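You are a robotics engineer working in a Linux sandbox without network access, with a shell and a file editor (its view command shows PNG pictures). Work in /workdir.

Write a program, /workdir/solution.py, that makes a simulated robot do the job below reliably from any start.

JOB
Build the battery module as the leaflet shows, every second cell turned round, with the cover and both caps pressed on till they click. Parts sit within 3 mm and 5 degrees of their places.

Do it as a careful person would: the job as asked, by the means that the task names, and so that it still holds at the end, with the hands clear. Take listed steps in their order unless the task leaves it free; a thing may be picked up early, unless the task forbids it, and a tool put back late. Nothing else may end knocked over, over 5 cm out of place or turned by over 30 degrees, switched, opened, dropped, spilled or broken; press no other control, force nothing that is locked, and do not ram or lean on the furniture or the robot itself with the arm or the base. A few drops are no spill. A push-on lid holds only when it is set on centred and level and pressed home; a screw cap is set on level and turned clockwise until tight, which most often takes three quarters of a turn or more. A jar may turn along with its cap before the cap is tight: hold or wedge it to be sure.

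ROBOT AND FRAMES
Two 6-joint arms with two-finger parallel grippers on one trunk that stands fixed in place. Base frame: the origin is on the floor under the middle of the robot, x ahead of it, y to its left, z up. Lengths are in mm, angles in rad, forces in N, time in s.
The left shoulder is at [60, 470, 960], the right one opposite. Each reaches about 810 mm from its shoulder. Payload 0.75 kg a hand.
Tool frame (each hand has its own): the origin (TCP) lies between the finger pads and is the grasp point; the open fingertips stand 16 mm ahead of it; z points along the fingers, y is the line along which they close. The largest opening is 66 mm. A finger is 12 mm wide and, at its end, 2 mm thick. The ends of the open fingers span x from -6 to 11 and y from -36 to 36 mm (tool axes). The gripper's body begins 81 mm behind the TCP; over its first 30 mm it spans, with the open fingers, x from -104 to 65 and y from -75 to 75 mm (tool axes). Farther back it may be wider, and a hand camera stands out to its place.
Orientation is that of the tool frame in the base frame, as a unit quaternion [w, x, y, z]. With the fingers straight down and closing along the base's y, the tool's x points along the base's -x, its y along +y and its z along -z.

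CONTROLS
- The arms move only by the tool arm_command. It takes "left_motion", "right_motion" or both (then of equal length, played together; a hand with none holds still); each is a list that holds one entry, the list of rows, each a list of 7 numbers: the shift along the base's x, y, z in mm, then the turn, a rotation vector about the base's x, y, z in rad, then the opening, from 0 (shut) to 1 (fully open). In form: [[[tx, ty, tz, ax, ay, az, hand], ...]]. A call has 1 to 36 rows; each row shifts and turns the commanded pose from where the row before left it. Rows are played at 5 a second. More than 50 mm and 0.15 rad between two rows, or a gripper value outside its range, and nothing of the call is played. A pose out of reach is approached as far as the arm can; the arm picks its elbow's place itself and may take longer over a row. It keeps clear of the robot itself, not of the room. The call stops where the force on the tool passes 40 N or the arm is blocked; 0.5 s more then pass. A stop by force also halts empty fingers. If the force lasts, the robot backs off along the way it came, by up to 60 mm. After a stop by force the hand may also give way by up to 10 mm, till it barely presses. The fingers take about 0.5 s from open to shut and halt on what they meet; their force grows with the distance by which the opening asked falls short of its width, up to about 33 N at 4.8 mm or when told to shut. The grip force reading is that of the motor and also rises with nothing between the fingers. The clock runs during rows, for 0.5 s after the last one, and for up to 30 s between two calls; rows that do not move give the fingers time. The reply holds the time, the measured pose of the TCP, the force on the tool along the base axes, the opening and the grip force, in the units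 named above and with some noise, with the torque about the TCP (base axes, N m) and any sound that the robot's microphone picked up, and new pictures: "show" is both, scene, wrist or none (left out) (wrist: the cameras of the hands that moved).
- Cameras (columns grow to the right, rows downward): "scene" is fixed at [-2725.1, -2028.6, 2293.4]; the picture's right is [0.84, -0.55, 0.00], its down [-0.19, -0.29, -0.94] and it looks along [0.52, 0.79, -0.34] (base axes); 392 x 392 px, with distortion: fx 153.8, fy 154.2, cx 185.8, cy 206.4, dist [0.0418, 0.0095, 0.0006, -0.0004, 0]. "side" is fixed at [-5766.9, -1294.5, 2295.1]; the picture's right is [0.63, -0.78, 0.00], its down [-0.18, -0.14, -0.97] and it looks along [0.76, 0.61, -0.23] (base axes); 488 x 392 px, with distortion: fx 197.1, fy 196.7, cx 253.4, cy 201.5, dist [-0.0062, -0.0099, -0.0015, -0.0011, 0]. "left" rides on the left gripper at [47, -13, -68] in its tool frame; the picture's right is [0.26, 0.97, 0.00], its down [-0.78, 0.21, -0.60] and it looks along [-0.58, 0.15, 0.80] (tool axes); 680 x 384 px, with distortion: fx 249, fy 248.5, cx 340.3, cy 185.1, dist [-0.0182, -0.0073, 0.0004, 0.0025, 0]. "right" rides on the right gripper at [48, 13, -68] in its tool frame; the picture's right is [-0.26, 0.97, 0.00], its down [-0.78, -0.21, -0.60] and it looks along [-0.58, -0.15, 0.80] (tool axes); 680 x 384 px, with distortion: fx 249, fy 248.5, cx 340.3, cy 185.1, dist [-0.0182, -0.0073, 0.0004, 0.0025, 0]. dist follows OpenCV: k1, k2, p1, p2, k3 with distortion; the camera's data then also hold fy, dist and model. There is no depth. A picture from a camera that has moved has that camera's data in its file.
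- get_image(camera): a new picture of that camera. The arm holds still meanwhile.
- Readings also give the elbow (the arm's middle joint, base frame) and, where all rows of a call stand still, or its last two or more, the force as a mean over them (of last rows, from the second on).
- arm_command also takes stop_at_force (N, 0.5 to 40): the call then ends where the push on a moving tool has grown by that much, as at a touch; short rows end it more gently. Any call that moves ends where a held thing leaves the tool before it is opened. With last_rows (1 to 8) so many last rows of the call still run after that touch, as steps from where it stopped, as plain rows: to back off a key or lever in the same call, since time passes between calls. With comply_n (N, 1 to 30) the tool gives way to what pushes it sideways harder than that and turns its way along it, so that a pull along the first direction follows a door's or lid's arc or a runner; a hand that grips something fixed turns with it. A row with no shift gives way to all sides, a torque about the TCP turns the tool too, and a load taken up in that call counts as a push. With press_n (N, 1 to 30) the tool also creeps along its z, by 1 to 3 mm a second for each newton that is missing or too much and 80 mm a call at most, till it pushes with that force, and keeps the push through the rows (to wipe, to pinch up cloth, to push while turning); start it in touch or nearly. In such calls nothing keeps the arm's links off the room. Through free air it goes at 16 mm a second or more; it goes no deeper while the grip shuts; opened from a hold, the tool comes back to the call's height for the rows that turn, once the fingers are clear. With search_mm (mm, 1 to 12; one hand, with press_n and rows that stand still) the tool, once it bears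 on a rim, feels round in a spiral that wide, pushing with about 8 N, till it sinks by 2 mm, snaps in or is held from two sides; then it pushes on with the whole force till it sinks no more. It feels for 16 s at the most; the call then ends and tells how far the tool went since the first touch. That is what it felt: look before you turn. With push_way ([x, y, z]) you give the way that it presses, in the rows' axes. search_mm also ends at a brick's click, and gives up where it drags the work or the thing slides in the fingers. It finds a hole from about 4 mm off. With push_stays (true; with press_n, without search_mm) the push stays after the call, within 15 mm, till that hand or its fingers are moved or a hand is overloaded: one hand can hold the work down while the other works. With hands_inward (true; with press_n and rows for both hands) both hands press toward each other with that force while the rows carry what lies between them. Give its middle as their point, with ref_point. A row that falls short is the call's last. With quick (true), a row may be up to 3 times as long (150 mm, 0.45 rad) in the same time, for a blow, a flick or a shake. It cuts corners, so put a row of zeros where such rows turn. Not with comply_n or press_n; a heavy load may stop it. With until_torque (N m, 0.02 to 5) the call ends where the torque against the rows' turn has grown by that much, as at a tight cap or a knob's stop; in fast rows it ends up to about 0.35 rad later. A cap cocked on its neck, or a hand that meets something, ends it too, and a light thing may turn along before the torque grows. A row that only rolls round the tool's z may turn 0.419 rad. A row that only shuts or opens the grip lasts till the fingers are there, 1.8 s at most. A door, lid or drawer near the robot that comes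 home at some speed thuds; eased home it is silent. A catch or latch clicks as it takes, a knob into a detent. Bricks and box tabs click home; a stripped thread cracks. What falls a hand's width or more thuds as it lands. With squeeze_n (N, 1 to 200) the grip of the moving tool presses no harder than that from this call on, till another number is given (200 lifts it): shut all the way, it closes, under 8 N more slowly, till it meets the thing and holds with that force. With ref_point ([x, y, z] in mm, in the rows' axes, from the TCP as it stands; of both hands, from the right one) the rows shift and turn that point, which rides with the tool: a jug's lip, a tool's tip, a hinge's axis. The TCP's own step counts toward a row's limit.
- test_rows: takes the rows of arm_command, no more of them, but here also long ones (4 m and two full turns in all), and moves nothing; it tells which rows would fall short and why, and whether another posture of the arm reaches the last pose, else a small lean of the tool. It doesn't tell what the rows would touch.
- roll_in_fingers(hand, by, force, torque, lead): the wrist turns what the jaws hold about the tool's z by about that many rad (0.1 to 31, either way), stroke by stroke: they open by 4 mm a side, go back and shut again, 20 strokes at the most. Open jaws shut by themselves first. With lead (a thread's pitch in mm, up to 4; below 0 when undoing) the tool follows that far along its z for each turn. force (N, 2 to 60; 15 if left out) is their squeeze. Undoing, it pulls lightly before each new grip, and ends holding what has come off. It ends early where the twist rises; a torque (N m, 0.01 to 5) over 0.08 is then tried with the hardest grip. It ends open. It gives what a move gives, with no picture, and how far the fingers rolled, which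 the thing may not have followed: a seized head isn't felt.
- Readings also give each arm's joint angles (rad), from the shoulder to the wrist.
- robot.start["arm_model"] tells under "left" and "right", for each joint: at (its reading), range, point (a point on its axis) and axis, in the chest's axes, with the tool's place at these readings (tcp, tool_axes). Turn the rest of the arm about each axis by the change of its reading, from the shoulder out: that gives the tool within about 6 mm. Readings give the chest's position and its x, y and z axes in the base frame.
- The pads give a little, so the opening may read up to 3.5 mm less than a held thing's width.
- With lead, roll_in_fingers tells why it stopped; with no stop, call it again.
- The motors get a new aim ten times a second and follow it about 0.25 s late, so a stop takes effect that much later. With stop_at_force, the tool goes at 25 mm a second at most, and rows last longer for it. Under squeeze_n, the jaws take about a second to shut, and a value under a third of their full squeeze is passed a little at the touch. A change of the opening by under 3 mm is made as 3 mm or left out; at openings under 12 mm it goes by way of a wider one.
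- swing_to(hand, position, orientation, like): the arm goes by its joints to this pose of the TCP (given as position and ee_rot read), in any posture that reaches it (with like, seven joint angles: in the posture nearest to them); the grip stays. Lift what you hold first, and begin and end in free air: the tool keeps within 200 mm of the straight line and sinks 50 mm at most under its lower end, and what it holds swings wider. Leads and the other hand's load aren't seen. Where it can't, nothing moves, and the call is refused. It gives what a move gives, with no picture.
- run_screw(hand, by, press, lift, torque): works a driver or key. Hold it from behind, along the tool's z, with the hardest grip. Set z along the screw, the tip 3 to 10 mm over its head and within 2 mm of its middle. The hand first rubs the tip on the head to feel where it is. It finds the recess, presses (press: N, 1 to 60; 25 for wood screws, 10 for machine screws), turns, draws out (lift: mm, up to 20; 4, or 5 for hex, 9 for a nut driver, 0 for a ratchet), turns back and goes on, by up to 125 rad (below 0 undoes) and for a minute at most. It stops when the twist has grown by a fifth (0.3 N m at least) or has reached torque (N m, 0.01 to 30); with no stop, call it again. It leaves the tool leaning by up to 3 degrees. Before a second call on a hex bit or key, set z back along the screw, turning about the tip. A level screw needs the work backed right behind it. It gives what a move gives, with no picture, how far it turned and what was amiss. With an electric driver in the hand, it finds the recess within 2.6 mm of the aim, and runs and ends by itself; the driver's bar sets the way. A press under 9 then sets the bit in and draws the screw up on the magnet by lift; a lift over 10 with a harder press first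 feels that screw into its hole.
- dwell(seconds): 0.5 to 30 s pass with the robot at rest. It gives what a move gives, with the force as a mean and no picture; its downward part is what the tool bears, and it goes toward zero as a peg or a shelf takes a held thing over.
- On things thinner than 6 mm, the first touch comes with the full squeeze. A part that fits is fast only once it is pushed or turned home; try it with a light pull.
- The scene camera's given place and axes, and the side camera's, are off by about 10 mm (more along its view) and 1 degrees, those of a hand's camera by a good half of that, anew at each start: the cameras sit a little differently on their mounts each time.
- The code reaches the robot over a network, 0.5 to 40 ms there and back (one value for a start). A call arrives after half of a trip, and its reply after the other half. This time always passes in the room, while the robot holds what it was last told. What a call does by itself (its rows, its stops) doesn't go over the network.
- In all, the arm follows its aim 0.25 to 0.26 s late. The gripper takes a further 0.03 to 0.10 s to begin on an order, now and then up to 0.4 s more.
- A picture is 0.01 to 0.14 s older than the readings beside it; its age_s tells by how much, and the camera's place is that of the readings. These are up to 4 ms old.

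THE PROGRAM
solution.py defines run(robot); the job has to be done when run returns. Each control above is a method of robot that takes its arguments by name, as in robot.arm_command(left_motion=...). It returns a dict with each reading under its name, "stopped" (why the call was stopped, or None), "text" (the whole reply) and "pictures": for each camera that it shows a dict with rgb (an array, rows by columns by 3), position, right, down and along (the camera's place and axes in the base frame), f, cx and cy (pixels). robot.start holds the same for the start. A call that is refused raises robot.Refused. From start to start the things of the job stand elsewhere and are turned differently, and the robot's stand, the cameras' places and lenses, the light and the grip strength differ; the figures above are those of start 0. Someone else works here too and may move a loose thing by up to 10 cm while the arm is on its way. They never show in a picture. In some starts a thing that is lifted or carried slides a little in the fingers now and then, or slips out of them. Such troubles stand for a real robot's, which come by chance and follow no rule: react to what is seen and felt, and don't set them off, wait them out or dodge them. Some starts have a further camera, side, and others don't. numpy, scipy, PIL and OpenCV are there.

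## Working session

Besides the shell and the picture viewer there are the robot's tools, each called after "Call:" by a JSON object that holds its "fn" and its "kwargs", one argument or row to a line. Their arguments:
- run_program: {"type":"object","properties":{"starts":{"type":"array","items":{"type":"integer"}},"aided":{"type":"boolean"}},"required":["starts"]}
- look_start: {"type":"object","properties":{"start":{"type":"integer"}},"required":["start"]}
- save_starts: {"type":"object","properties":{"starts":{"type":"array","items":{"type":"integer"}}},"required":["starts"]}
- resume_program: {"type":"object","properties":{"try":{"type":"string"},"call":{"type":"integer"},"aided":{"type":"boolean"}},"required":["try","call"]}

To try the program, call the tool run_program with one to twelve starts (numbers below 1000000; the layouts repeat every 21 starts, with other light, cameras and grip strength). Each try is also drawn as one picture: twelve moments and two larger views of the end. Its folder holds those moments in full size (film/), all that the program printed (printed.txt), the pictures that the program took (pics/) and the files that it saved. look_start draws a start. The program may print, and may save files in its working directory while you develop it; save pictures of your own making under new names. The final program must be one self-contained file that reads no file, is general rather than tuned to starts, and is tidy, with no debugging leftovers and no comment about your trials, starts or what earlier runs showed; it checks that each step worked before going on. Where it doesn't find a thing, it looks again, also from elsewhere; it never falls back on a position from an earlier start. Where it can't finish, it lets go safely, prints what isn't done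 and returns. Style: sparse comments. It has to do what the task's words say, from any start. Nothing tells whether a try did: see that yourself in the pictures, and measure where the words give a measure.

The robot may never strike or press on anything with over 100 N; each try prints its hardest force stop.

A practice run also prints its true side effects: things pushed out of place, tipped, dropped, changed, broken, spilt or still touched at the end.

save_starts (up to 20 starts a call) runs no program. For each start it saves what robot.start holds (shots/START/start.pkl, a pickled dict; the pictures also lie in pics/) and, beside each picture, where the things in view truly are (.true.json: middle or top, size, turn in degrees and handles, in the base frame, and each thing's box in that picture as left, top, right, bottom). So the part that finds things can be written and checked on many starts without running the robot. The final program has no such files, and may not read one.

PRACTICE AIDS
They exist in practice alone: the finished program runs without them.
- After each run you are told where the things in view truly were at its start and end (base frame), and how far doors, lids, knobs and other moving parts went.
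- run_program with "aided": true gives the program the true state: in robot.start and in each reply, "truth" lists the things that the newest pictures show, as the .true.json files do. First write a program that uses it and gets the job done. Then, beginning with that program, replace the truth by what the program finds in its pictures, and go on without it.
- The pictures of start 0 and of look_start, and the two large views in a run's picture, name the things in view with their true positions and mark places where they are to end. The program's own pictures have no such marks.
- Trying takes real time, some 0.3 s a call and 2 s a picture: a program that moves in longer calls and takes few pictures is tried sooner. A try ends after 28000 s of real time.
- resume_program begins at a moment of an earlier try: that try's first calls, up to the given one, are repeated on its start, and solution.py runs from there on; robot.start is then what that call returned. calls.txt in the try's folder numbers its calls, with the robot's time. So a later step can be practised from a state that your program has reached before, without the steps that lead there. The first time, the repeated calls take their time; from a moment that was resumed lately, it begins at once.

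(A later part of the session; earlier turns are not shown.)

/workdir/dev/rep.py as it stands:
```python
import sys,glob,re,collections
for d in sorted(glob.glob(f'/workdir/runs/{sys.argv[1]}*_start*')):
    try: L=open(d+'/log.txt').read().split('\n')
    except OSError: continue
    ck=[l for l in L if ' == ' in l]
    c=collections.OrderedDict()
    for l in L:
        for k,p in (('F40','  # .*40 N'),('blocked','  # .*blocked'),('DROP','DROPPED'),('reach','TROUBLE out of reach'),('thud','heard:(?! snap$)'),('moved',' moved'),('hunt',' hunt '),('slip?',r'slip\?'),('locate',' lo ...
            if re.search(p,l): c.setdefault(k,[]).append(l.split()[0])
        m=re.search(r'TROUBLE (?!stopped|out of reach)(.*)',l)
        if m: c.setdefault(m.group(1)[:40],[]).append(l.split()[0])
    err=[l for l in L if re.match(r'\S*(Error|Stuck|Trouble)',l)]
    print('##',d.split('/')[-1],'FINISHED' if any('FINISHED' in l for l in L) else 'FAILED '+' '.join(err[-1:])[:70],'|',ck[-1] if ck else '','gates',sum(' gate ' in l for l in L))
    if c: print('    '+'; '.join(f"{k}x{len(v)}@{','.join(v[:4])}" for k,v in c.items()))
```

Call:
{"fn": "run_program", "kwargs": {
  "starts": [78,79,80,81,82,83,93,95],
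  "aided": true
}}

```text
start 78: the program ran to its end; ended at 1216 s after 398 calls; force stops 0; side effects: none; picture: runs/037_start78/film.png
truly, at the start (base frame, mm): slim prismatic cell middle [328.0, -27.0, 795.0], turned -104.0 degrees; slim prismatic cell middle [596.0, 172.0, 795.0], turned -166.0 degrees; slim prismatic cell middle [350.0, 152.0, 795.0], turned 177.0 degrees; slim prismatic cell middle [653.0, 388.0, 795.0], turned -140.0 degrees; cell separator middle [429.0, -204.0, 792.0], turned -98.0 degrees; push-on link middle [234.0, -189.0, 748.0], turned -57.0 degrees; cell separator middle [421.0, -263.0, 792.0], turned -98.0 degrees; push-on link middle [331.0, -160.0, 748.0], turned 81.0 degrees; cell separator middle [413.0, -323.0, 792.0], turned -98.0 degrees; push-on link middle [623.0, -462.0, 748.0], turned -178.0 degrees; module cover middle [554.0, -331.0, 765.0], turned -76.0 degrees; black terminal cap middle [580.0, 271.0, 751.0], turned 7.0 degrees; red terminal cap middle [521.0, 457.0, 751.0], turned -86.0 degrees; module case middle [455.0, -50.0, 798.0], turned -90.0 degrees; separator stand middle [421.0, -263.0, 755.0], turned -98.0 degrees
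truly, at the end (base frame, mm): slim prismatic cell middle [455.0, -67.0, 808.0], turned -90.0 degrees; slim prismatic cell middle [454.0, -99.0, 808.0], turned 90.0 degrees; slim prismatic cell middle [454.0, -33.0, 808.0], turned 90.0 degrees; cell separator middle [456.0, -83.0, 819.0], turned 90.0 degrees; cell separator middle [455.0, -49.0, 819.0], turned 90.0 degrees; module cover middle [455.0, -50.0, 866.0], turned -90.0 degrees; black terminal cap middle [425.0, 0.0, 878.0], turned -53.0 degrees; red terminal cap middle [425.0, -99.0, 878.0], turned 117.0 degrees; separator stand middle [421.0, -264.0, 755.0], turned -97.0 degrees
finished

start 79: the program ran to its end; ended at 1721 s after 513 calls; force stops 0; side effects: none; picture: runs/037_start79/film.png
truly, at the start (base frame, mm): slim prismatic cell middle [440.0, -217.0, 795.0], turned 42.0 degrees; slim prismatic cell middle [689.0, 106.0, 795.0], turned -46.0 degrees; slim prismatic cell middle [460.0, 203.0, 795.0], turned 5.0 degrees; slim prismatic cell middle [510.0, 412.0, 795.0], turned -65.0 degrees; cell separator middle [612.0, -187.0, 792.0], turned -119.0 degrees; push-on link middle [414.0, -311.0, 748.0], turned -135.0 degrees; cell separator middle [582.0, -239.0, 792.0], turned -119.0 degrees; push-on link middle [504.0, -425.0, 748.0], turned -82.0 degrees; cell separator middle [553.0, -291.0, 792.0], turned -119.0 degrees; push-on link middle [553.0, -403.0, 748.0], turned 86.0 degrees; module cover middle [774.0, -341.0, 765.0], turned 160.0 degrees; black terminal cap middle [528.0, 288.0, 751.0], turned -136.0 degrees; module case middle [555.0, 0.0, 798.0], turned -90.0 degrees
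truly, at the end (base frame, mm): slim prismatic cell middle [554.0, -16.0, 808.0], turned -90.0 degrees; slim prismatic cell middle [555.0, 17.0, 808.0], turned 90.0 degrees; slim prismatic cell middle [555.0, 50.0, 808.0], turned -90.0 degrees; module cover middle [555.0, 0.0, 866.0], turned -90.0 degrees; black terminal cap middle [525.0, 50.0, 878.0], turned 108.0 degrees; red terminal cap middle [524.0, -49.0, 878.0], turned 84.0 degrees
finished

start 80: the program ran to its end; ended at 1004 s after 324 calls; force stops 2, the hardest at 40 N; side effects: none; picture: runs/037_start80/film.png
truly, at the start (base frame, mm): slim prismatic cell middle [362.0, -89.0, 795.0], turned -100.0 degrees; slim prismatic cell middle [612.0, 125.0, 795.0], turned -84.0 degrees; slim prismatic cell middle [572.0, 267.0, 795.0], turned -110.0 degrees; slim prismatic cell middle [489.0, 329.0, 795.0], turned -96.0 degrees; cell separator middle [527.0, -189.0, 792.0], turned -62.0 degrees; push-on link middle [351.0, -421.0, 748.0], turned 111.0 degrees; cell separator middle [555.0, -242.0, 792.0], turned -62.0 degrees; push-on link middle [701.0, -364.0, 748.0], turned -58.0 degrees; cell separator middle [583.0, -296.0, 792.0], turned -62.0 degrees; push-on link middle [327.0, -233.0, 748.0], turned -80.0 degrees; module cover middle [590.0, -454.0, 765.0], turned 87.0 degrees; red terminal cap middle [599.0, 335.0, 751.0], turned -75.0 degrees; module case middle [505.0, 0.0, 798.0], turned -90.0 degrees
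truly, at the end (base frame, mm): slim prismatic cell middle [505.0, -17.0, 808.0], turned -90.0 degrees; slim prismatic cell middle [504.0, -50.0, 808.0], turned 90.0 degrees; slim prismatic cell middle [504.0, 50.0, 808.0], turned -90.0 degrees; slim prismatic cell middle [504.0, 17.0, 808.0], turned 90.0 degrees; cell separator middle [496.0, 0.0, 834.0], turned -91.0 degrees; push-on link middle [351.0, -421.0, 748.0], turned 111.0 degrees; cell separator middle [555.0, -242.0, 792.0], turned -62.0 degrees; push-on link middle [701.0, -364.0, 748.0], turned -58.0 degrees; cell separator middle [513.0, 33.0, 833.0], turned -90.0 degrees; push-on link middle [339.0, -222.0, 748.0], turned -80.0 degrees; module cover middle [590.0, -454.0, 765.0], turned 87.0 degrees; module case middle [504.0, 0.0, 798.0], turned -90.0 degrees; leaflet middle [827.0, 28.0, 873.0], turned -75.0 degrees; separator stand middle [555.0, -242.0, 755.0], turned -62.0 degrees
 found")
main.Stuck: no separator found

start 81: the program ran to its end; ended at 425 s after 124 calls; force stops 0; side effects: none; picture: runs/037_start81/film.png
truly, at the start (base frame, mm): slim prismatic cell middle [618.0, 193.0, 795.0], turned 120.0 degrees; slim prismatic cell middle [449.0, 180.0, 795.0], turned -137.0 degrees; slim prismatic cell middle [720.0, 323.0, 795.0], turned -29.0 degrees; slim prismatic cell middle [509.0, 360.0, 795.0], turned -11.0 degrees; cell separator middle [487.0, -156.0, 792.0], turned -83.0 degrees; push-on link middle [398.0, -298.0, 748.0], turned 176.0 degrees; cell separator middle [494.0, -215.0, 792.0], turned -83.0 degrees; push-on link middle [609.0, -144.0, 748.0], turned 149.0 degrees; cell separator middle [502.0, -275.0, 792.0], turned -83.0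 degrees; push-on link middle [349.0, -382.0, 748.0], turned 152.0 degrees; module cover middle [655.0, -313.0, 765.0], turned 94.0 degrees; black terminal cap middle [434.0, 531.0, 751.0], turned 168.0 degrees; red terminal cap middle [555.0, 472.0, 751.0], turned -72.0 degrees; separator stand middle [494.0, -215.0, 755.0], turned -83.0 degrees; module case middle [555.0, 0.0, 798.0], turned -90.0 degrees
truly, at the end (base frame, mm): slim prismatic cell middle [451.0, -157.0, 784.0], turned -27.0 degrees; slim prismatic cell middle [555.0, 50.0, 809.0], turned -90.0 degrees; slim prismatic cell middle [720.0, 323.0, 795.0], turned -29.0 degrees; slim prismatic cell middle [434.0, 362.0, 754.0], turned 108.0 degrees; cell separator middle [568.0, -145.0, 789.0], turned -87.0 degrees; push-on link middle [398.0, -298.0, 748.0], turned 176.0 degrees; cell separator middle [548.0, -206.0, 791.0], turned -83.0 degrees; push-on link middle [628.0, -138.0, 748.0], turned 130.0 degrees; cell separator middle [500.0, -272.0, 792.0], turned -84.0 degrees; push-on link middle [349.0, -382.0, 748.0], turned 152.0 degrees; module cover middle [655.0, -313.0, 765.0], turned 94.0 degrees; black terminal cap middle [434.0, 531.0, 751.0], turned 168.0 degrees; red terminal cap middle [555.0, 472.0, 751.0], turned -72.0 degrees; module case middle [555.0, 1.0, 798.0], turned -90.0 degrees; leaflet middle [932.0, -3.0, 873.0], turned -91.0 degrees; separator stand middle [494.0, -212.0, 755.0], turned -84.0 degrees
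kind} found")
main.Stuck: no cell found

start 82: the program ran to its end; ended at 1381 s after 460 calls; force stops 0; side effects: none; picture: runs/037_start82/film.png
truly, at the start (base frame, mm): slim prismatic cell middle [361.0, -75.0, 795.0], turned -92.0 degrees; slim prismatic cell middle [449.0, 76.0, 795.0], turned 7.0 degrees; slim prismatic cell middle [546.0, 105.0, 795.0], turned -116.0 degrees; slim prismatic cell middle [475.0, 374.0, 795.0], turned 168.0 degrees; cell separator middle [555.0, -242.0, 792.0], turned -72.0 degrees; push-on link middle [688.0, -277.0, 748.0], turned -131.0 degrees; cell separator middle [574.0, -299.0, 792.0], turned -72.0 degrees; push-on link middle [430.0, -344.0, 748.0], turned -82.0 degrees; cell separator middle [593.0, -356.0, 792.0], turned -72.0 degrees; push-on link middle [679.0, -456.0, 748.0], turned -98.0 degrees; module cover middle [352.0, -178.0, 765.0], turned -175.0 degrees; black terminal cap middle [688.0, 250.0, 751.0], turned 153.0 degrees; module case middle [555.0, -100.0, 798.0], turned -90.0 degrees
truly, at the end (base frame, mm): slim prismatic cell middle [555.0, -51.0, 808.0], turned -91.0 degrees; slim prismatic cell middle [554.0, -84.0, 808.0], turned 90.0 degrees; slim prismatic cell middle [554.0, -150.0, 808.0], turned 90.0 degrees; slim prismatic cell middle [555.0, -117.0, 808.0], turned -90.0 degrees; cell separator middle [556.0, -100.0, 819.0], turned -90.0 degrees; cell separator middle [556.0, -133.0, 819.0], turned -90.0 degrees; cell separator middle [556.0, -68.0, 819.0], turned -90.0 degrees; module cover middle [555.0, -100.0, 866.0], turned -90.0 degrees; black terminal cap middle [525.0, -50.0, 878.0], turned 131.0 degrees; red terminal cap middle [524.0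, -149.0, 878.0], turned -32.0 degrees; separator stand middle [574.0, -299.0, 755.0], turned -72.0 degrees
finished

start 83: the program ran to its end; ended at 1442 s after 489 calls; force stops 0; side effects: none; picture: runs/037_start83/film.png
truly, at the start (base frame, mm): slim prismatic cell middle [662.0, -145.0, 795.0], turned -9.0 degrees; slim prismatic cell middle [487.0, 97.0, 795.0], turned -87.0 degrees; slim prismatic cell middle [381.0, 63.0, 795.0], turned -85.0 degrees; slim prismatic cell middle [562.0, 406.0, 795.0], turned 167.0 degrees; cell separator middle [518.0, -259.0, 792.0], turned -121.0 degrees; push-on link middle [662.0, -431.0, 748.0], turned 166.0 degrees; cell separator middle [487.0, -310.0, 792.0], turned -121.0 degrees; push-on link middle [372.0, -561.0, 748.0], turned -102.0 degrees; cell separator middle [456.0, -361.0, 792.0], turned -121.0 degrees; push-on link middle [548.0, -483.0, 748.0], turned 91.0 degrees; module cover middle [668.0, -300.0, 765.0], turned 65.0 degrees; black terminal cap middle [498.0, 187.0, 751.0], turned -63.0 degrees; red terminal cap middle [556.0, 310.0, 751.0], turned -40.0 degrees; module case middle [555.0, -100.0, 798.0], turned -90.0 degrees; separator stand middle [487.0, -310.0, 755.0], turned -121.0 degrees
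truly, at the end (base frame, mm): slim prismatic cell middle [555.0, -150.0, 808.0], turned 90.0 degrees; slim prismatic cell middle [556.0, -83.0, 808.0], turned 90.0 degrees; slim prismatic cell middle [556.0, -51.0, 808.0], turned -90.0 degrees; slim prismatic cell middle [555.0, -116.0, 808.0], turned -90.0 degrees; cell separator middle [555.0, -133.0, 819.0], turned -90.0 degrees; cell separator middle [555.0, -100.0, 819.0], turned 90.0 degrees; cell separator middle [556.0, -66.0, 819.0], turned 90.0 degrees; module cover middle [555.0, -100.0, 866.0], turned -90.0 degrees; black terminal cap middle [525.0, -51.0, 878.0], turned -30.0 degrees; red terminal cap middle [525.0, -150.0, 878.0], turned -106.0 degrees; separator stand middle [488.0, -309.0, 755.0], turned -121.0 degrees
finished

start 93: the program ran to its end; ended at 1394 s after 456 calls; force stops 0; side effects: none; picture: runs/037_start93/film.png
truly, at the start (base frame, mm): slim prismatic cell middle [387.0, -185.0, 795.0], turned -148.0 degrees; slim prismatic cell middle [660.0, 72.0, 795.0], turned -156.0 degrees; slim prismatic cell middle [412.0, 144.0, 795.0], turned -114.0 degrees; slim prismatic cell middle [541.0, 115.0, 795.0], turned -76.0 degrees; cell separator middle [509.0, -339.0, 792.0], turned -66.0 degrees; push-on link middle [686.0, -457.0, 748.0], turned -176.0 degrees; cell separator middle [534.0, -394.0, 792.0], turned -66.0 degrees; push-on link middle [749.0, -333.0, 748.0], turned -86.0 degrees; cell separator middle [558.0, -449.0, 792.0], turned -66.0 degrees; push-on link middle [668.0, -212.0, 748.0], turned -75.0 degrees; module cover middle [601.0, -647.0, 765.0], turned 105.0 degrees; black terminal cap middle [634.0, 217.0, 751.0], turned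 -141.0 degrees; red terminal cap middle [476.0, 381.0, 751.0], turned -167.0 degrees; module case middle [555.0, -150.0, 798.0], turned -90.0 degrees; separator stand middle [534.0, -394.0, 755.0], turned -66.0 degrees
truly, at the end (base frame, mm): module cover middle [554.0, -150.0, 866.0], turned -90.0 degrees; black terminal cap middle [525.0, -100.0, 878.0], turned 153.0 degrees; red terminal cap middle [524.0, -199.0, 878.0], turned 129.0 degrees; separator stand middle [534.0, -394.0, 755.0], turned -66.0 degrees
finished

start 95: the program ran to its end; ended at 942 s after 293 calls; force stops 0; side effects: none; picture: runs/037_start95/film.png
truly, at the start (base frame, mm): slim prismatic cell middle [670.0, -125.0, 795.0], turned -44.0 degrees; slim prismatic cell middle [558.0, 8.0, 795.0], turned 10.0 degrees; slim prismatic cell middle [378.0, 0.0, 795.0], turned -117.0 degrees; slim prismatic cell middle [435.0, 233.0, 795.0], turned -170.0 degrees; cell separator middle [503.0, -372.0, 792.0], turned -57.0 degrees; push-on link middle [427.0, -234.0, 748.0], turned -54.0 degrees; cell separator middle [536.0, -422.0, 792.0], turned -57.0 degrees; push-on link middle [665.0, -476.0, 748.0], turned 97.0 degrees; cell separator middle [568.0, -473.0, 792.0], turned -57.0 degrees; push-on link middle [321.0, -322.0, 748.0], turned -71.0 degrees; module cover middle [754.0, -384.0, 765.0], turned -95.0 degrees; black terminal cap middle [647.0, 375.0, 751.0], turned 82.0 degrees; red terminal cap middle [611.0, 314.0, 751.0], turned -46.0 degrees; module case middle [555.0, -150.0, 798.0], turned -90.0 degrees; separator stand middle [536.0, -422.0, 755.0], turned -57.0 degrees
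truly, at the end (base frame, mm): slim prismatic cell middle [555.0, -200.0, 808.0], turned 90.0 degrees; slim prismatic cell middle [555.0, -133.0, 808.0], turned 90.0 degrees; slim prismatic cell middle [556.0, -100.0, 808.0], turned -90.0 degrees; slim prismatic cell middle [556.0, -166.0, 808.0], turned -90.0 degrees; cell separator middle [556.0, -150.0, 819.0], turned -90.0 degrees; push-on link middle [427.0, -234.0, 748.0], turned -54.0 degrees; push-on link middle [665.0, -476.0, 748.0], turned 97.0 degrees; cell separator middle [600.0, -519.0, 745.0], turned 123.0 degrees; push-on link middle [321.0, -322.0, 748.0], turned -71.0 degrees; module cover middle [754.0, -384.0, 765.0], turned -95.0 degrees; black terminal cap middle [647.0, 375.0, 751.0], turned 82.0 degrees; red terminal cap middle [611.0, 314.0, 751.0], turned -46.0 degrees; separator stand middle [536.0, -422.0, 755.0], turned -57.0 degrees; module case middle [555.0, -150.0, 798.0], turned -90.0 degrees
separator 3 does not get into its place
```

```bash
cd /workdir; rm -rf /tmp/src_037; cp -r src /tmp/src_037; python3 dev/rep.py 037
```

```text
## 037_start78 FINISHED | 383 == red cap t=1175 cpu=129 281MB gates 26
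    setdownx2@86,130
## 037_start79 FINISHED | 499 == red cap t=1673 cpu=165 289MB gates 33
    setdownx3@142,163,287; movedx2@147,272; slip?x3@161,185,428; the separator does not show clearlyx1@200; DROPx1@297; huntx1@300
## 037_start80 FAILED main.Stuck: no separator found | 291 == separator 2 t=883 cpu=84 281MB gates 21
    slip?x3@72,184,209; setdownx2@103,153; no way to place the separatorx2@209,209; F40x2@214,216; locatex2@263,291; UNDOx1@291; huntx14@293,295,299,301
## 037_start81 FAILED main.Stuck: no cell found | 89 == cell 3 t=314 cpu=42 289MB gates 3
    DROPx2@29,89; huntx16@32,34,92,94; setdownx1@76
## 037_start82 FINISHED | 443 == red cap t=1338 cpu=146 359MB gates 29
    setdownx4@57,101,137,423; slip?x1@352; huntx1@380
## 037_start83 FINISHED | 475 == red cap t=1404 cpu=157 352MB gates 30
    setdownx5@62,108,158,375; slip?x1@156
## 037_start93 FINISHED | 440 == red cap t=1358 cpu=133 348MB gates 27
    setdownx4@57,99,147,423; slip?x1@305; huntx1@359
## 037_start95 FAILED main.Stuck: the separator 3 does not get into its place | 290 == separator 3 t=931 cpu=98 303MB gates 16
    slip?x5@33,33,77,107; DROPx2@55,198; huntx5@58,60,62,66; setdownx2@109,163; no way to pick the separatorx20@253,255,257,259
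```

```bash
cd /workdir; grep -v " gate " runs/037_start81/log.txt | cut -c1-170 | head -64
```

```text
22 lacking [] [array([832.46,  -5.  , 740.  ])]
22 == cell 1 t=86 cpu=10 270MB
22 pick cell 1 left (506.1 359.9 740.0) cost 3.2 0 8 True tilt 50 28.00 over 0.0 q2 1.44 
27 at pick [-0.7 0.5 0.0 | 0.2 0.3 -0.2]
28 width 27.70 [-0.1 0.5 0.3 | -0.0 0.4 -0.2]
29   # arm_command stopped in row 7 (left hand): the held thing left the tool; the commanded pose is now the measured one
29 TROUBLE stopped in row 7 (left hand): the held thing left the tool; the commanded pose is now the measured o
29 DROPPED cell (507.2 360.0 785.9)
29 == cell 1 t=117 cpu=16 270MB
32 hunt cell (505.0 360.0) True
34 hunt cell (415.0 340.0) True
34 == cell 1 t=127 cpu=18 270MB
34 pick cell 1 left (445.4 179.7 740.0) cost 4.4 0 8 True tilt 60 28.00 over 0.0 q2 2.29 
41 at pick [-0.3 -0.0 0.3 | -0.0 0.0 0.2]
42 width 27.70 [-0.3 0.2 0.5 | 0.0 0.2 0.1]
43 grip 0.90 561 [0.7 -0.8 0.9 | -0.6 -0.3 -0.1] 27.70
43 == cell 1 t=163 cpu=28 289MB
43 place cell 1 (551.3 48.0 753.0) cost 1.9 15.50 True over 1.5 q2 1.20
46 == above t=182 cpu=28 289MB
46 grip 0.88 526 [-0.2 0.1 -0.1 | 0.1 0.1 -0.0] 27.70
55 end [-1.5 0.5 12.9 | 1.8 0.4 0.0] (-1.2 2.9 -6.5)
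59 placed 0.78 0.63 0.01 0.26 true (0.0 -0.5 0.0)
59 == cell 1 t=206 cpu=29 289MB
59 == cell 3 t=206 cpu=29 289MB
59 pick cell 3 left (615.2 191.4 740.0) cost 9.4 0 8 False tilt 45 28.00 over 2.0 q2 1.02 
65 at pick [-0.0 0.3 -0.8 | 0.1 0.2 -0.2]
66 width 27.70 [0.5 0.4 -0.8 | 0.2 0.1 -0.1]
66 draw in [2, 30, 4, 14] aside 0.00 (0.9 1.0) (0.7 1.5)
70 drawn [0.2 -0.1 0.1 | 0.1 -0.1 -0.0] (3.2 -1.6 -6.0)
71 grip 0.63 279 [0.2 0.5 0.1 | 0.3 -0.4 0.4] 27.70
71 == cell 3 t=251 cpu=36 289MB
71 place cell 3 (295.0 -50.0 740.0) cost 6.8 0 False over 0.0 q2 1.56
73 == above t=263 cpu=37 289MB
73 grip 0.70 292 [-0.0 -0.0 0.0 | -0.0 0.0 -0.0] 27.70
76 set down [294.7 -51.0 740.8 | 0.3 0.3 157.6]
78 == cell 3 t=273 cpu=38 289MB
78 pick cell 3 right (294.7 -51.0 740.0) cost 3.7 0 8 True tilt 60 28.00 over 0.0 q2 1.20 
85 at pick [-0.6 0.3 -0.8 | 0.4 0.5 0.1]
86 width 27.70 [-0.4 0.3 -0.6 | 0.4 0.4 0.1]
87 grip 0.91 506 [0.3 -0.4 -0.3 | -0.3 -0.5 -0.3] 27.70
87 == cell 3 t=301 cpu=42 289MB
87 place cell 3 (550.0 -18.3 753.0) cost 1.9 0 True over 2.2 q2 1.04
89   # arm_command stopped in row 17 (right hand): the held thing left the tool; the commanded pose is now the measured one
89 TROUBLE stopped in row 17 (right hand): the held thing left the tool; the commanded pose is now the measured
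89 DROPPED cell (510.2 -191.2 878.1)
89 == cell 3 t=314 cpu=42 289MB
92 hunt cell (605.0 -190.0) True
94 hunt cell (400.0 -180.0) True
96 hunt cell (490.0 -155.0) True
98 hunt cell (490.0 -155.0) True
101 hunt cell (590.0 245.0) True
104 hunt cell (490.0 -135.0) True
109 hunt cell (740.0 -345.0) True
111 hunt cell (415.0 -500.0) True
113 hunt cell (590.0 -60.0) True
116 hunt cell (315.0 565.0) True
118 hunt cell (650.0 530.0) True
120 hunt cell (315.0 315.0) True
122 hunt cell (480.0 -145.0) True
124 hunt cell (605.0 145.0) True
124 Traceback (most recent call last):
  File "solution.py", line 10, in run
    if not step.done: job.achieve(step)
                      ~~~~~~~~~~~^^^^^^
```

View /workdir/runs/037_start81/film.png

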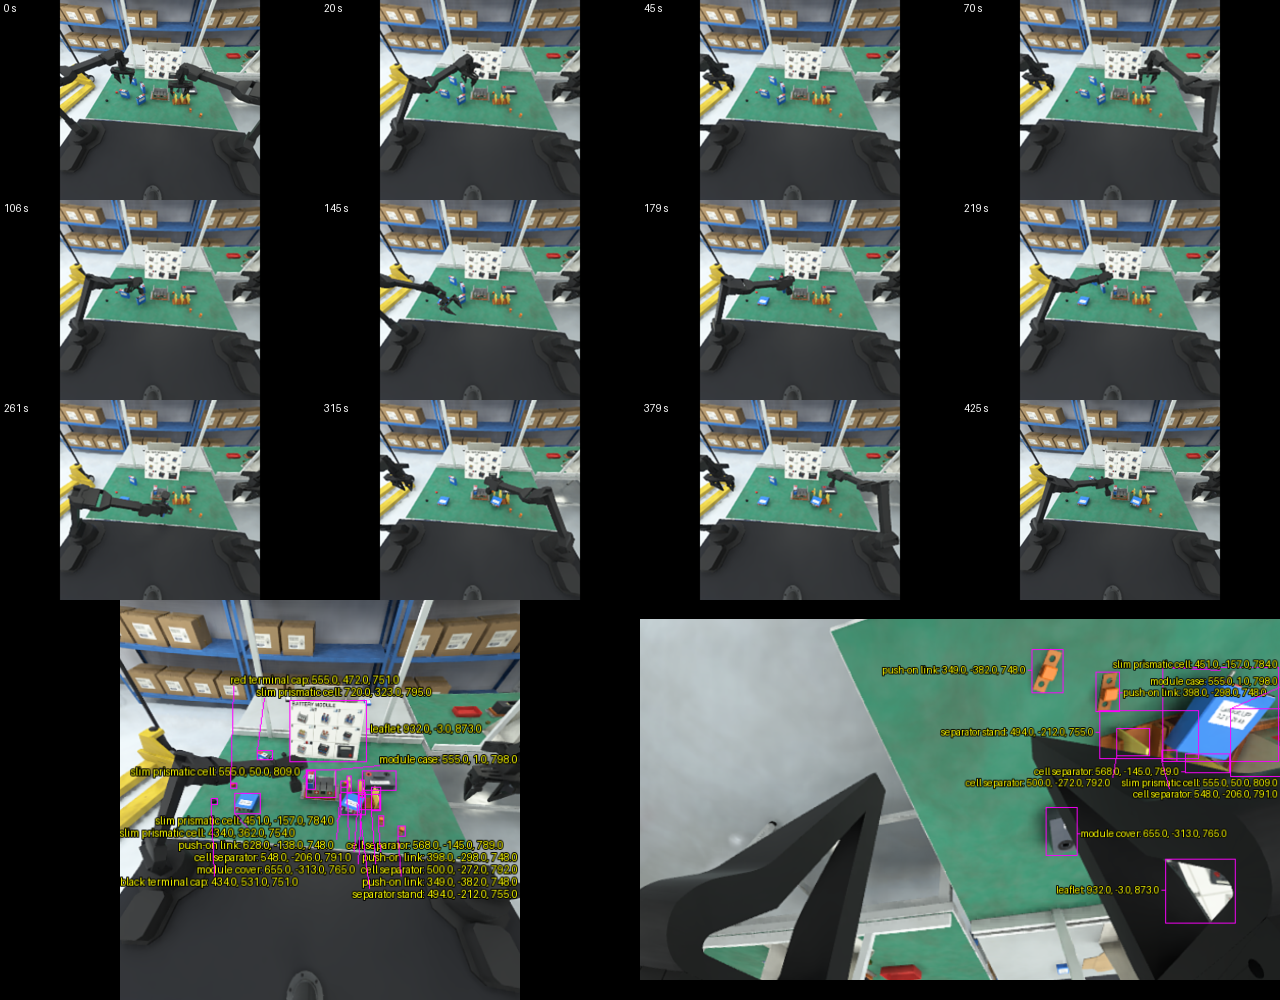

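```bash
cd /workdir; grep -B6 -h "DROPPED" runs/03[457]_start*/log.txt | grep "pick \|place \|DROPPED\|width\|# \|grip\|draw" | cut -c1-130
```

```text
109 pick cell 2 right (320.3 22.1 740.0) cost 3.1 0 0 8 30 True tilt 45 28.00 over 0.0 q2 1.51
115 at pick [-0.7 1.2 0.7 | 0.0 0.1 0.1]
116 width 27.70 [-0.6 1.2 0.8 | 0.3 0.1 0.3]
117   # arm_command stopped in row 7 (right hand): the held thing left the tool; the commanded pose is now the measured one
117 DROPPED cell (323.8 26.2 781.7) (320.5 22.0 740.0)
146 drawn [-1.0 0.2 -0.3 | 0.3 0.1 0.1] (-0.1 1.7 -4.5)
147 grip 0.90 538 [0.3 0.2 0.7 | 0.2 -0.0 -0.1] 27.80
147 place cell 4 (270.0 50.0 740.0) cost 4.6 0 False over 0.0 q2 1.25
148   # arm_command stopped in row 7 (left hand): the held thing left the tool; the commanded pose is now the measured one
148 DROPPED cell (529.7 135.7 838.1) (577.9 101.6 739.9)
289 pick link 1-2 left (320.5 -22.8 740.0) cost 3.1 0 8 True tilt 55 16.20 over 0.0 q2 1.15 
295 at pick [-0.7 -0.1 0.2 | -0.1 -0.0 -0.1]
296 width 15.00 [-0.3 -0.2 0.7 | -0.2 -0.1 -0.1]
297   # arm_command stopped in row 10 (left hand): the held thing left the tool; the commanded pose is now the measured one
297 DROPPED link (319.9 -22.4 780.1)
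22 pick cell 1 left (506.1 359.9 740.0) cost 3.2 0 8 True tilt 50 28.00 over 0.0 q2 1.44 
27 at pick [-0.7 0.5 0.0 | 0.2 0.3 -0.2]
28 width 27.70 [-0.1 0.5 0.3 | -0.0 0.4 -0.2]
29   # arm_command stopped in row 7 (left hand): the held thing left the tool; the commanded pose is now the measured one
29 DROPPED cell (507.2 360.0 785.9)
86 width 27.70 [-0.4 0.3 -0.6 | 0.4 0.4 0.1]
87 grip 0.91 506 [0.3 -0.4 -0.3 | -0.3 -0.5 -0.3] 27.70
87 place cell 3 (550.0 -18.3 753.0) cost 1.9 0 True over 2.2 q2 1.04
89   # arm_command stopped in row 17 (right hand): the held thing left the tool; the commanded pose is now the measured one
89 DROPPED cell (510.2 -191.2 878.1)
52 width 27.70 [0.3 -0.5 -0.5 | 0.0 0.1 -0.1]
53 grip 0.91 496 [0.7 -0.8 0.4 | -0.5 -0.3 -0.2] 27.70
53 place cell 3 (320.0 100.0 740.0) cost 4.7 0 False over 0.0 q2 1.61
55   # arm_command stopped in row 21 (left hand): the held thing left the tool; the commanded pose is now the measured one
55 DROPPED cell (321.8 99.5 774.6)
196 width 2.10 [-0.4 -1.4 -0.1 | -0.1 -0.1 0.2]
197 grip 0.59 81 [-4.7 1.6 0.5 | 1.0 2.9 0.4] 1.90
197 place separator 1 (557.8 -119.5 772.9) cost 0.2 4 True over 0.0 q2 1.12
198   # arm_command stopped in row 6 (right hand): the held thing left the tool; the commanded pose is now the measured one
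198 DROPPED separator (564.7 -476.5 885.2)
```

```bash
cd /workdir; sed -n '/== separator 1/,$p' runs/037_start80/log.txt | grep -v "hunt\|== " | cut -c1-150 | head -70
```

```text
174 pick separator 1 right (582.9 -302.6 746.0) cost 4.1 0 8 True tilt 65 3 over 0.0 q2 2.02 
182 at pick [-1.3 0.8 0.9 | 0.1 0.0 0.6]
183 width 1.90 [0.4 0.8 0.7 | 0.1 0.0 0.0]
184 slip? 0.28 0.70
184 grip 0.70 17 [5.4 -0.1 -4.4 | -0.1 -4.0 -0.1] 1.90
184 place separator 1 (506.6 26.8 772.9) cost 1.4 8 True over 0.0 q2 0.83
189 grip 0.85 22 [0.3 0.1 0.0 | 0.0 -0.2 -0.0] 1.90
192 gate 76.50 (0.0 0.0) True [-0.1 0.7 1.6 | -0.1 0.3 -0.0] [-0.8 -1.3 -7.0 | -0.9 0.6 -0.2]
197 gate 36 (0.0 0.0) True [0.5 0.1 2.5 | -0.0 -0.1 -0.1] [-1.1 -1.5 -7.7 | -0.8 0.5 -0.1]
198 end [7.3 0.2 23.7 | 0.4 -1.4 0.1] (0.1 -3.6 5.1)
202 placed 0.57 0.19 0.01 0.14 true (9.0 0.0 -1.0)
202 pick separator 2 right (527.8 -195.3 746.0) cost 3.6 0 8 True tilt 55 3 over 0.0 q2 2.00 
207 at pick [0.4 1.0 -0.0 | 0.1 0.0 -0.2]
208 width 1.90 [0.5 1.0 0.1 | 0.1 -0.0 -0.2]
209 slip? 0.31 0.85
209 grip 0.85 11 [-38.3 -0.6 7.0 | -0.1 26.7 0.8] 1.90
209 TROUBLE no way to place the separator
209 TROUBLE no way to place the separator
210 grip 0.85 11 [0.0 -0.0 -0.0 | -0.0 -0.0 0.0] 1.90
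214   # arm_command stopped in row 4 (right hand): the force on the tool passed its limit at 40 N (the readings are from after the stop); the commande
216   # arm_command stopped in row 8 (right hand): the force on the tool passed its limit at 40 N (the readings are from after the stop); the commande
216 TROUBLE stopped in row 8 (right hand): the force on the tool passed its limit at 40 N (the readings are from
216 place separator 2 (506.2 -6.2 773.0) cost 0.8 20 True over 0.0 q2 1.21
218 grip 0.89 8 [0.0 -0.0 0.0 | -0.0 -0.0 0.0] 1.90
226 gate 76.50 (0.0 0.0) False [1.6 1.7 6.2 | 0.3 -0.2 -0.1] [2.0 3.3 6.2 | -0.3 -0.8 0.3]
227 grip 0.77 10 [0.1 -0.0 0.0 | -0.0 -0.0 0.0] 1.90
235 gate 76.50 (0.0 -1.0) False [0.5 1.4 6.1 | 0.3 -0.3 0.2] [0.9 2.2 6.1 | -0.3 -0.6 0.5]
236 grip 0.75 9 [0.0 0.0 0.0 | 0.0 -0.0 0.0] 1.90
240 gate 76.50 (0.0 -1.5) True [-0.3 -1.0 1.9 | 0.3 0.6 0.0] [-2.2 -4.2 -15.0 | -1.1 1.5 -0.1]
245 gate 36 (0.0 0.0) True [-0.4 0.1 2.3 | 0.1 0.6 -0.1] [-1.9 -2.8 -12.5 | -1.0 1.1 -0.0]
246 end [-0.9 0.6 17.9 | -0.6 -0.1 0.4] (3.2 10.5 -1.8)
250 placed 0.43 0.92 0.02 0.37 true (-8.0 -1.0 -2.0)
252 inspect 0.43 0.79 0.02 0.39 true (-8.0 -1.0 -2.0)
254 inspect 0.43 0.72 0.02 0.36 true (-8.0 -1.0 -2.0)
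259 inspect 0.43 0.72 0.02 0.32 true (-8.0 -1.0 -2.0)
263 locate 0.58 [-11.0 0.7 41.2 | -4.2 9.5 -0.3]
275 touch left 35.00 [2.1 -2.7 13.9 | -1.0 -0.7 0.7]
276 lean 7 (2.0 -2.5 13.9) (8.0 -7.3 8.3)
280 inspect 0.00 13.90 0.00 13.90 true (-8.0 0.0 -2.0)
284 inspect 0.00 13.93 0.00 13.93 true (-8.0 0.0 -2.0)
288 inspect 0.00 13.90 0.00 13.90 true (-8.0 0.0 -2.0)
291 locate 0.45 [1.1 -1.8 38.4 | -8.3 -7.6 0.9]
291 UNDO False
324 Traceback (most recent call last):
  File "solution.py", line 10, in run
    if not step.done: job.achieve(step)
                      ~~~~~~~~~~~^^^^^^
  File "/workdir/main.py", line 2122, in achieve
    self.fetch(step)
    ~~~~~~~~~~^^^^^^
  File "/workdir/main.py", line 1744, in fetch
           ~~~~~~~~~^^^^^^^^^^^
    raise Stuck(f"no {kind} found")
main.Stuck: no separator found
```

```bash
cd /workdir; ls runs/037_start80/ov | sed -n '/^018/,/^021/p' | tr '\n' ' '; python3 - <<'E'
from PIL import Image
ims=[Image.open(f'/workdir/runs/037_start80/ov/{n}_grip.jpg') for n in ('0184','0209')]+[Image.open('/workdir/runs/037_start95/ov/0197_grip.jpg')]
w,h=ims[0].size;o=Image.new('RGB',(w,h*3))
for i,m in enumerate(ims):o.paste(m,(0,h*i))
o.save('/tmp/m.png')
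E
```

```text
0184_grip.jpg 0184_grip.pkl 0189_grip.jpg 0189_grip.pkl 0189_see.jpg 0189_see.pkl 0202_see.jpg 0202_see.pkl 0204_see.jpg 0204_see.pkl 0209_grip.jpg 0209_grip.pkl 0210_grip.jpg 
```

View /tmp/m.png

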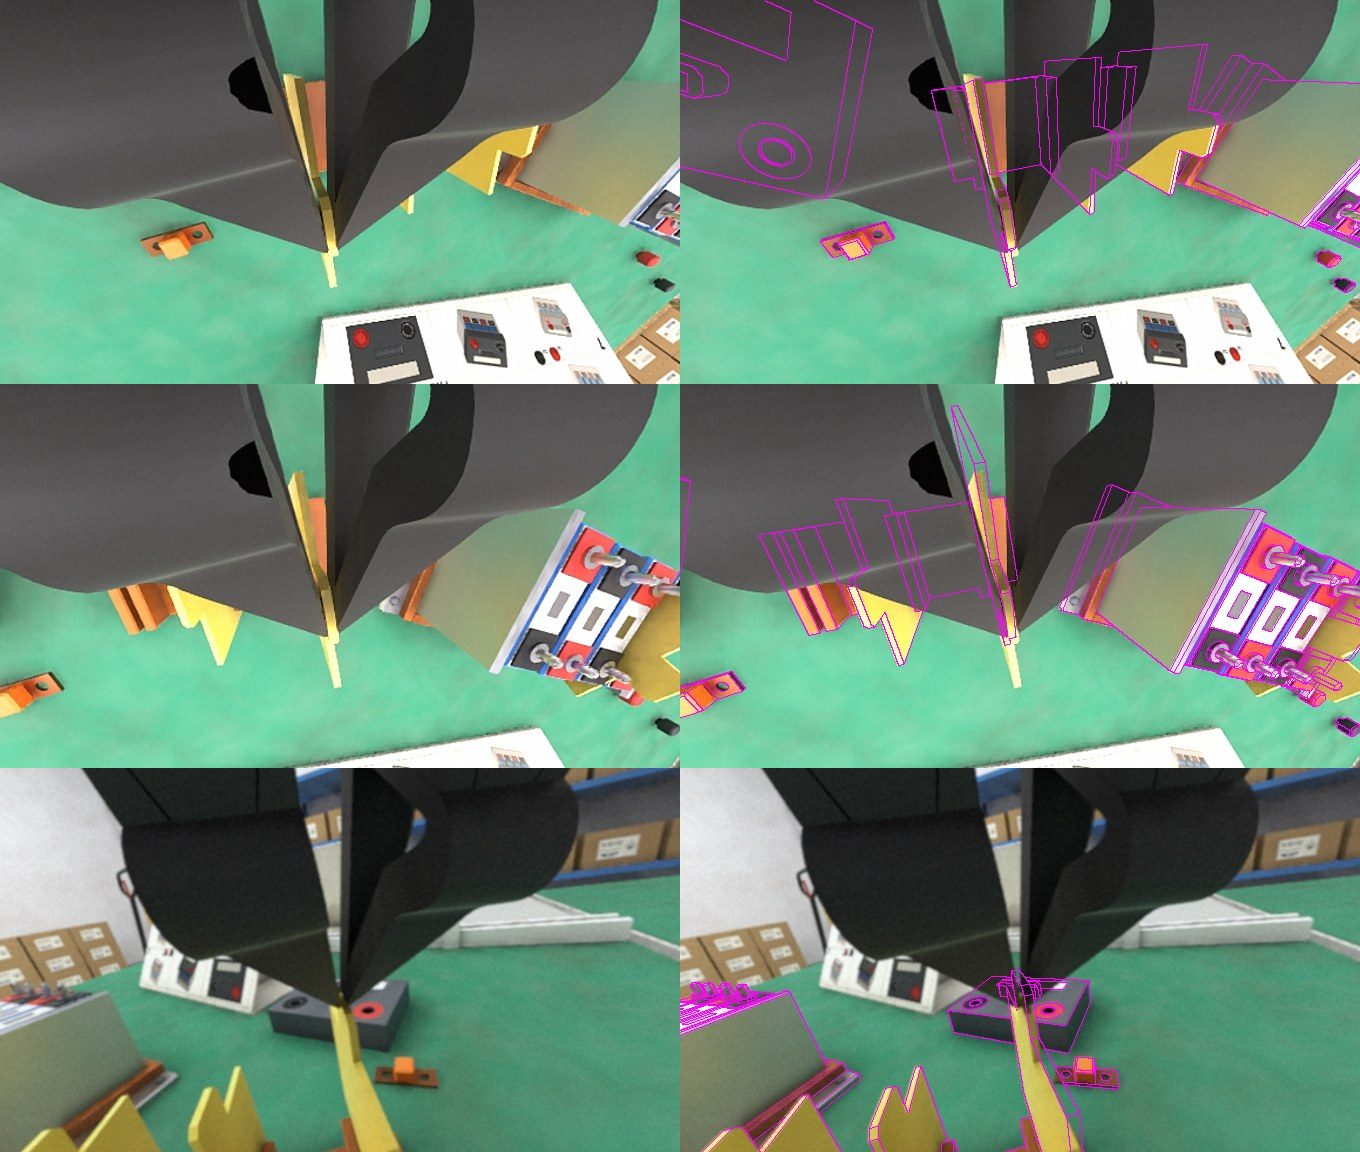

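```bash
cd /workdir; cat dev/gt.py; sed -n '/^def tpose/,/^def /p' dev/data.py; python3 dev/gt.py 037_start95 | cut -c1-150 | head -40
```

```text
"""held part: estimate against truth at each grip snapshot. gt.py run [kind]"""
import sys;sys.path.insert(0,'/workdir/dev')
from data import *
for f in sorted(glob.glob(f'/workdir/runs/{sys.argv[1]}/ov/*_grip.pkl')):
    d=pickle.load(open(f,'rb'));k=d['items'][0][0];T=d['pose']@d['items'][0][1]
    if len(sys.argv)>2 and k!=sys.argv[2]: continue
    mid=apply(T,SHAPES[k].middle);c=[t for t in d['truth'] if KIND.get(t['name'])==k]
    if not c: print(f[-13:-9],k,'not in truth');continue
    m=min(c,key=lambda t:norm(t['centre']-mid));R=T[:3,:3]
    print(f[-13:-9],k,'est-true',(mid-m['centre']).round(1),'est lean',np.degrees([-R[1,2],R[0,2]]).round(1),'true tilt',m.get('tilt'),'z',round(mid[2]))
def tpose(t):
    k=KIND[t['name']];return k,planar(t['centre'][0],t['centre'][1],t['foot_top_z'][0],np.radians(t['yaw']+(0 if k=='link' else 90)))
def overlay(v,items,sc=1,roi=None):
0032 cell est-true [ 5.  -0.8  0.5] est lean [ 0.5 -0.1] true tilt 1 z 834
0033 cell est-true [ 2.9 -0.2  0.2] est lean [0.5 0.1] true tilt 1 z 912
0053 cell est-true [ 4.  -1.6  0.7] est lean [-0.4  0.7] true tilt 0 z 835
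0076 cell est-true [ 3.3 -1.3  0.7] est lean [ 1.2 -0.5] true tilt 1 z 840
0077 cell est-true [ 2.6 -2.4  0.1] est lean [-0.3  0.1] true tilt 0 z 917
0104 cell est-true [ 3.2 -2.   0.5] est lean [-0.6  0.7] true tilt 1 z 835
0107 cell est-true [ 5.1  0.2 -0.6] est lean [ 0.4 -0.3] true tilt 1 z 802
0123 cell est-true [ 3.8 -1.3  0.3] est lean [0.5 0.7] true tilt 1 z 838
0124 cell est-true [ 3.1 -2.9  0. ] est lean [-0.3  0.3] true tilt 0 z 919
0159 cell est-true [ 2.5 -1.3 -0.7] est lean [ 1.2 -0.1] true tilt 1 z 834
0161 cell est-true [ 0.2 -1.4 -0.1] est lean [-0.6  1. ] true tilt 1 z 810
0174 cell est-true [ 1.8 -2.3 -0.1] est lean [-0.3  0. ] true tilt 0 z 833
0175 cell est-true [ 2.4 -2.4 -0. ] est lean [0.2 0.2] true tilt 1 z 922
0197 separator est-true [-1.4 -3.7 10.9] est lean [-0.4  3.1] true tilt 1 z 832
0209 separator est-true [ 1.6 -2.7  0.5] est lean [0.8 0.2] true tilt 1 z 832
0213 separator est-true [ 2.8 -3.2  0.7] est lean [0.3 0.5] true tilt 1 z 917
0236 separator est-true [ 1.7 -2.7 -0.3] est lean [ 0.9 -0.1] true tilt 1 z 835
0240 separator est-true [ 2.6 -2.8  2.6] est lean [-0.1  0.7] true tilt 1 z 915
```

```bash
cd /workdir; cat src/d_search.py; sed -n '/^SHAPES/,$p' src/b_shapes.py
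```

```text
# ---------------------------------------------------------------- searching a picture

# Per kind: how many there are, the grid step of the search, and the hues that must be near.
KINDS = {"case": (1, 7, [ORANGE]), "rack": (1, 7, [YELLOW]), "cover": (1, 7, [RED, WHITE]), "cell": (4, 5, [BLUE]),
         "separator": (3, 4, [YELLOW]), "stand": (1, 7, [ORANGE]), "link": (3, 3, [ORANGE]),
         "red cap": (1, 3, [RED]), "black cap": (1, 3, [DARK])}
SMALL = ("link", "red cap", "black cap")
HEIGHT = {"case": 8.0, "separator": 6.0}
# The axes and angles by which a part can fall over.
FALLS = {"cell": [(0, np.pi / 2), (1, np.pi / 2)], "separator": [(0, np.pi / 2)], "link": [(0, np.pi / 2)],
         "red cap": [(1, np.pi / 2), (1, 0.82)], "black cap": [(1, np.pi / 2), (1, 0.82)]}
AREA = np.array([(170.0, -900.0), (1000.0, 750.0)])
BEARINGS, ELEVATIONS = 16, np.radians([30, 52, 75])


def rest_pose(kind, rest):
    """A part's pose over the table's origin: rest 0 is upright, the others have fallen over."""
    if not rest:
        return planar(0, 0, TABLE + HEIGHT.get(kind, 0.0))
    shape, R = SHAPES[kind], turn(*FALLS[kind][rest - 1])
    return frame(np.r_[-(R @ shape.middle)[:2], TABLE - (shape.vertices @ R[2]).min()], R)


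@lru_cache(None)
def templates(kind, rest):
    """For each way of looking at a part: points on it and just beside it, and the hues that suit them."""
    shape, T = SHAPES[kind], rest_pose(kind, rest)
    middle, size = apply(T, shape.middle), norm(shape.high - shape.low)
    lens, rng = Lens(36000 / size, 36000 / size, 80, 80, 160, 160), np.random.default_rng(0)
    rim = int(np.clip(600 / size, 4, 14))
    beside = np.where(SUITS[np.unique(shape.paints[shape.paints != PAINTS.index("pit")])].max(0) > 0.5, 0.1, 0.5)
    beside[GREEN] = 1
    hidden = 0.75 * (np.arange(8) == YELLOW) * (kind == "stand")
    points, suits = [], []
    for bearing, elevation in itertools.product(np.arange(BEARINGS) * 2 * np.pi / BEARINGS, ELEVATIONS):
        R = turn(2, bearing) @ turn(1, -np.pi / 2 - elevation)
        camera = frame(middle - 300 * R[:, 2], R)
        depth, index, faces = lens.draw([(shape, inv(camera) @ T)], (0, 0), (160, 160), 1)
        paint = faces[index, 1].astype(int)
        weight = (paint > 0) / np.sqrt(np.bincount(paint.ravel())[paint] + 200)
        inside = rng.choice(paint.size, 72, p=weight.ravel() / weight.sum())
        gap = cv2.distanceTransform(np.uint8(paint == 0), cv2.DIST_L2, 3)
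        outside = rng.choice(np.flatnonzero((gap > 0.6 * rim) & (gap <= rim)), 48)
        depth = np.where(paint > 0, depth, cv2.dilate(depth, np.ones((2 * rim + 3,) * 2, np.uint8)))
        order = rng.permutation(120)
        chosen = np.r_[inside, outside][order]
        u = np.c_[chosen % 160, chosen // 160].astype(float)
        points.append(apply(camera, lens.ray(u) / depth.ravel()[chosen, None]))
        suits.append(np.vstack([SUITS[paint.ravel()[inside]], np.tile(beside, (48, 1))])[order])
    return np.float32(points), np.float32(np.maximum(suits, hidden))


def score(view, hues, kind, rest, places, count):
    """How well the hues (8: hidden) suit a part at each of these places (x, y, yaw)."""
    points, suits = templates(kind, rest)
    suits = np.dstack([suits, np.full(suits.shape[:2], 0.42, np.float32)])
    to_camera, scores = np.float32(inv(view.pose)), []
    for part in np.array_split(np.float32(places), len(places) * count // 200000 + 1):
        d = view.pose[:2, 3] - part[:, :2]
        bearing = np.rint((np.arctan2(d[:, 1], d[:, 0]) - part[:, 2]) * BEARINGS / 2 / np.pi).astype(int) % BEARINGS
        elevation = np.arctan2(view.pose[2, 3] - TABLE - 30, norm(d))
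        way = bearing * len(ELEVATIONS) + np.abs(elevation[:, None] - ELEVATIONS).argmin(1)
        T = to_camera @ np.float32(frame(np.c_[part[:, :2], np.zeros(len(part))], turn(2, part[:, 2])))
        u = np.clip(np.rint(view.pixel(apply(T, points[way, :count]))), 0, view.size - 1).astype(int)
        scores.append(suits[way[:, None], np.arange(count), hues[u[..., 1], u[..., 0]]].mean(1))
    return np.concatenate(scores)


def search(view, free, kind, rest=0):
    """Likely poses of a part in the free pixels, best first."""
    shape, (_, step, needed), T = SHAPES[kind], KINDS[kind], rest_pose(kind, rest)
    hues = np.where(free, view.hues, 8)
    hues[[0, -1]] = hues[:, [0, -1]] = 8
    grid = np.stack(np.meshgrid(*(np.arange(*AREA[:, k], step) for k in (0, 1)), indexing="ij"), -1)
    P = apply(inv(view.pose), np.dstack([grid, np.full(grid.shape[:2], apply(T, shape.middle)[2])]))
    u = np.clip(np.rint(view.pixel(P)), 0, view.size - 1).astype(int)
    seen = np.where((P[..., 2] > 40) & (norm(P) < 750), hues[u[..., 1], u[..., 0]], 8)
    size = norm(np.ptp(apply(T, shape.vertices), axis=0)[:2])
    seeds = cv2.dilate(np.uint8((seen != GREEN) & (seen != 8)), np.ones((3, 3), np.uint8)) > 0
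    for hue in needed + [GREEN]:
        seeds &= cv2.blur(np.float32(seen == hue), (int(size / step) + 3,) * 2) > (0.1 if hue == GREEN else 0.008)
    if not seeds.any():
        return []
    turns = 1 if rest else shape.turns
    sweep = 2 * np.pi / turns if turns else 0.1
    yaws = np.arange(-0.4, 0.41, 0.1) if kind == "case" else np.arange(0, sweep, 2.2 * step / size)
    places = np.array([np.c_[grid[seeds], np.full(seeds.sum(), yaw)] for yaw in yaws]).reshape(-1, 3)
    places = places[np.argsort(-score(view, hues, kind, rest, places, 16))[:4000]]
    scores, found = score(view, hues, kind, rest, places, 120), []
    while len(found) < 6 and scores.max() > 0.62:
        place = places[scores.argmax()]
        for scale in (0.6, 0.3):
            near = place + np.mgrid[-2:3, -2:3, -2:3].reshape(3, -1).T * scale * np.array([step, step, 1.6 * step / size])
            fine = score(view, hues, kind, rest, near, 120)
            place = near[fine.argmax()]
        found.append((fine.max(), planar(place[0], place[1], 0, place[2] * (turns > 0)) @ T))
        scores[norm(places[:, :2] - place[:2]) < max(18, 0.3 * size)] = 0
    return sorted(found, key=lambda f: -f[0])


def on_mat(view, free, shape, pose):
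    """Whether the mat shows all round a small part."""
    x, y, _ = apply(pose, shape.middle)
    u = view.pixel(apply(inv(view.pose), circle(x, y, TABLE, norm(shape.high - shape.low) / 2 + 12, 40)))
    u = np.rint(u[((u > 0) & (u < view.size - 1)).all(1)]).astype(int)
    hues = view.hues[u[:, 1], u[:, 0]][free[u[:, 1], u[:, 0]]]
    return len(hues) > 12 and (hues == GREEN).mean() > 0.68
SHAPES = {"case": case_shape(), "cell": cell_shape(), "separator": separator_shape(), "stand": stand_shape(),
          "link": link_shape(), "cover": cover_shape(), "black cap": cap_shape("black"), "red cap": cap_shape("red")}
RACK = [planar(0, y, 6) for y in (-60, 0, 60)]
SHAPES["rack"] = joined(SHAPES["stand"], [(SHAPES["separator"], T) for T in RACK])

# Edges of a finger in the tool frame, with y counted from its pad.
FINGER = np.array([[(8.87, 2.27, 16), (20.12, 26.28, -40)], [(-0.78, -0.08, 16), (8.87, -0.08, 16)],
                   [(-29.29, 7.83, -62), (-0.78, -0.12, 16)]])
KNUCKLE = np.array([(x, y, z) for y in (5, 28) for x, z in ((20, -38), (27, -44), (30, -52), (29, -62))]
                   + [(-29, 8, -62), (-29, 20, -62)], float)
```

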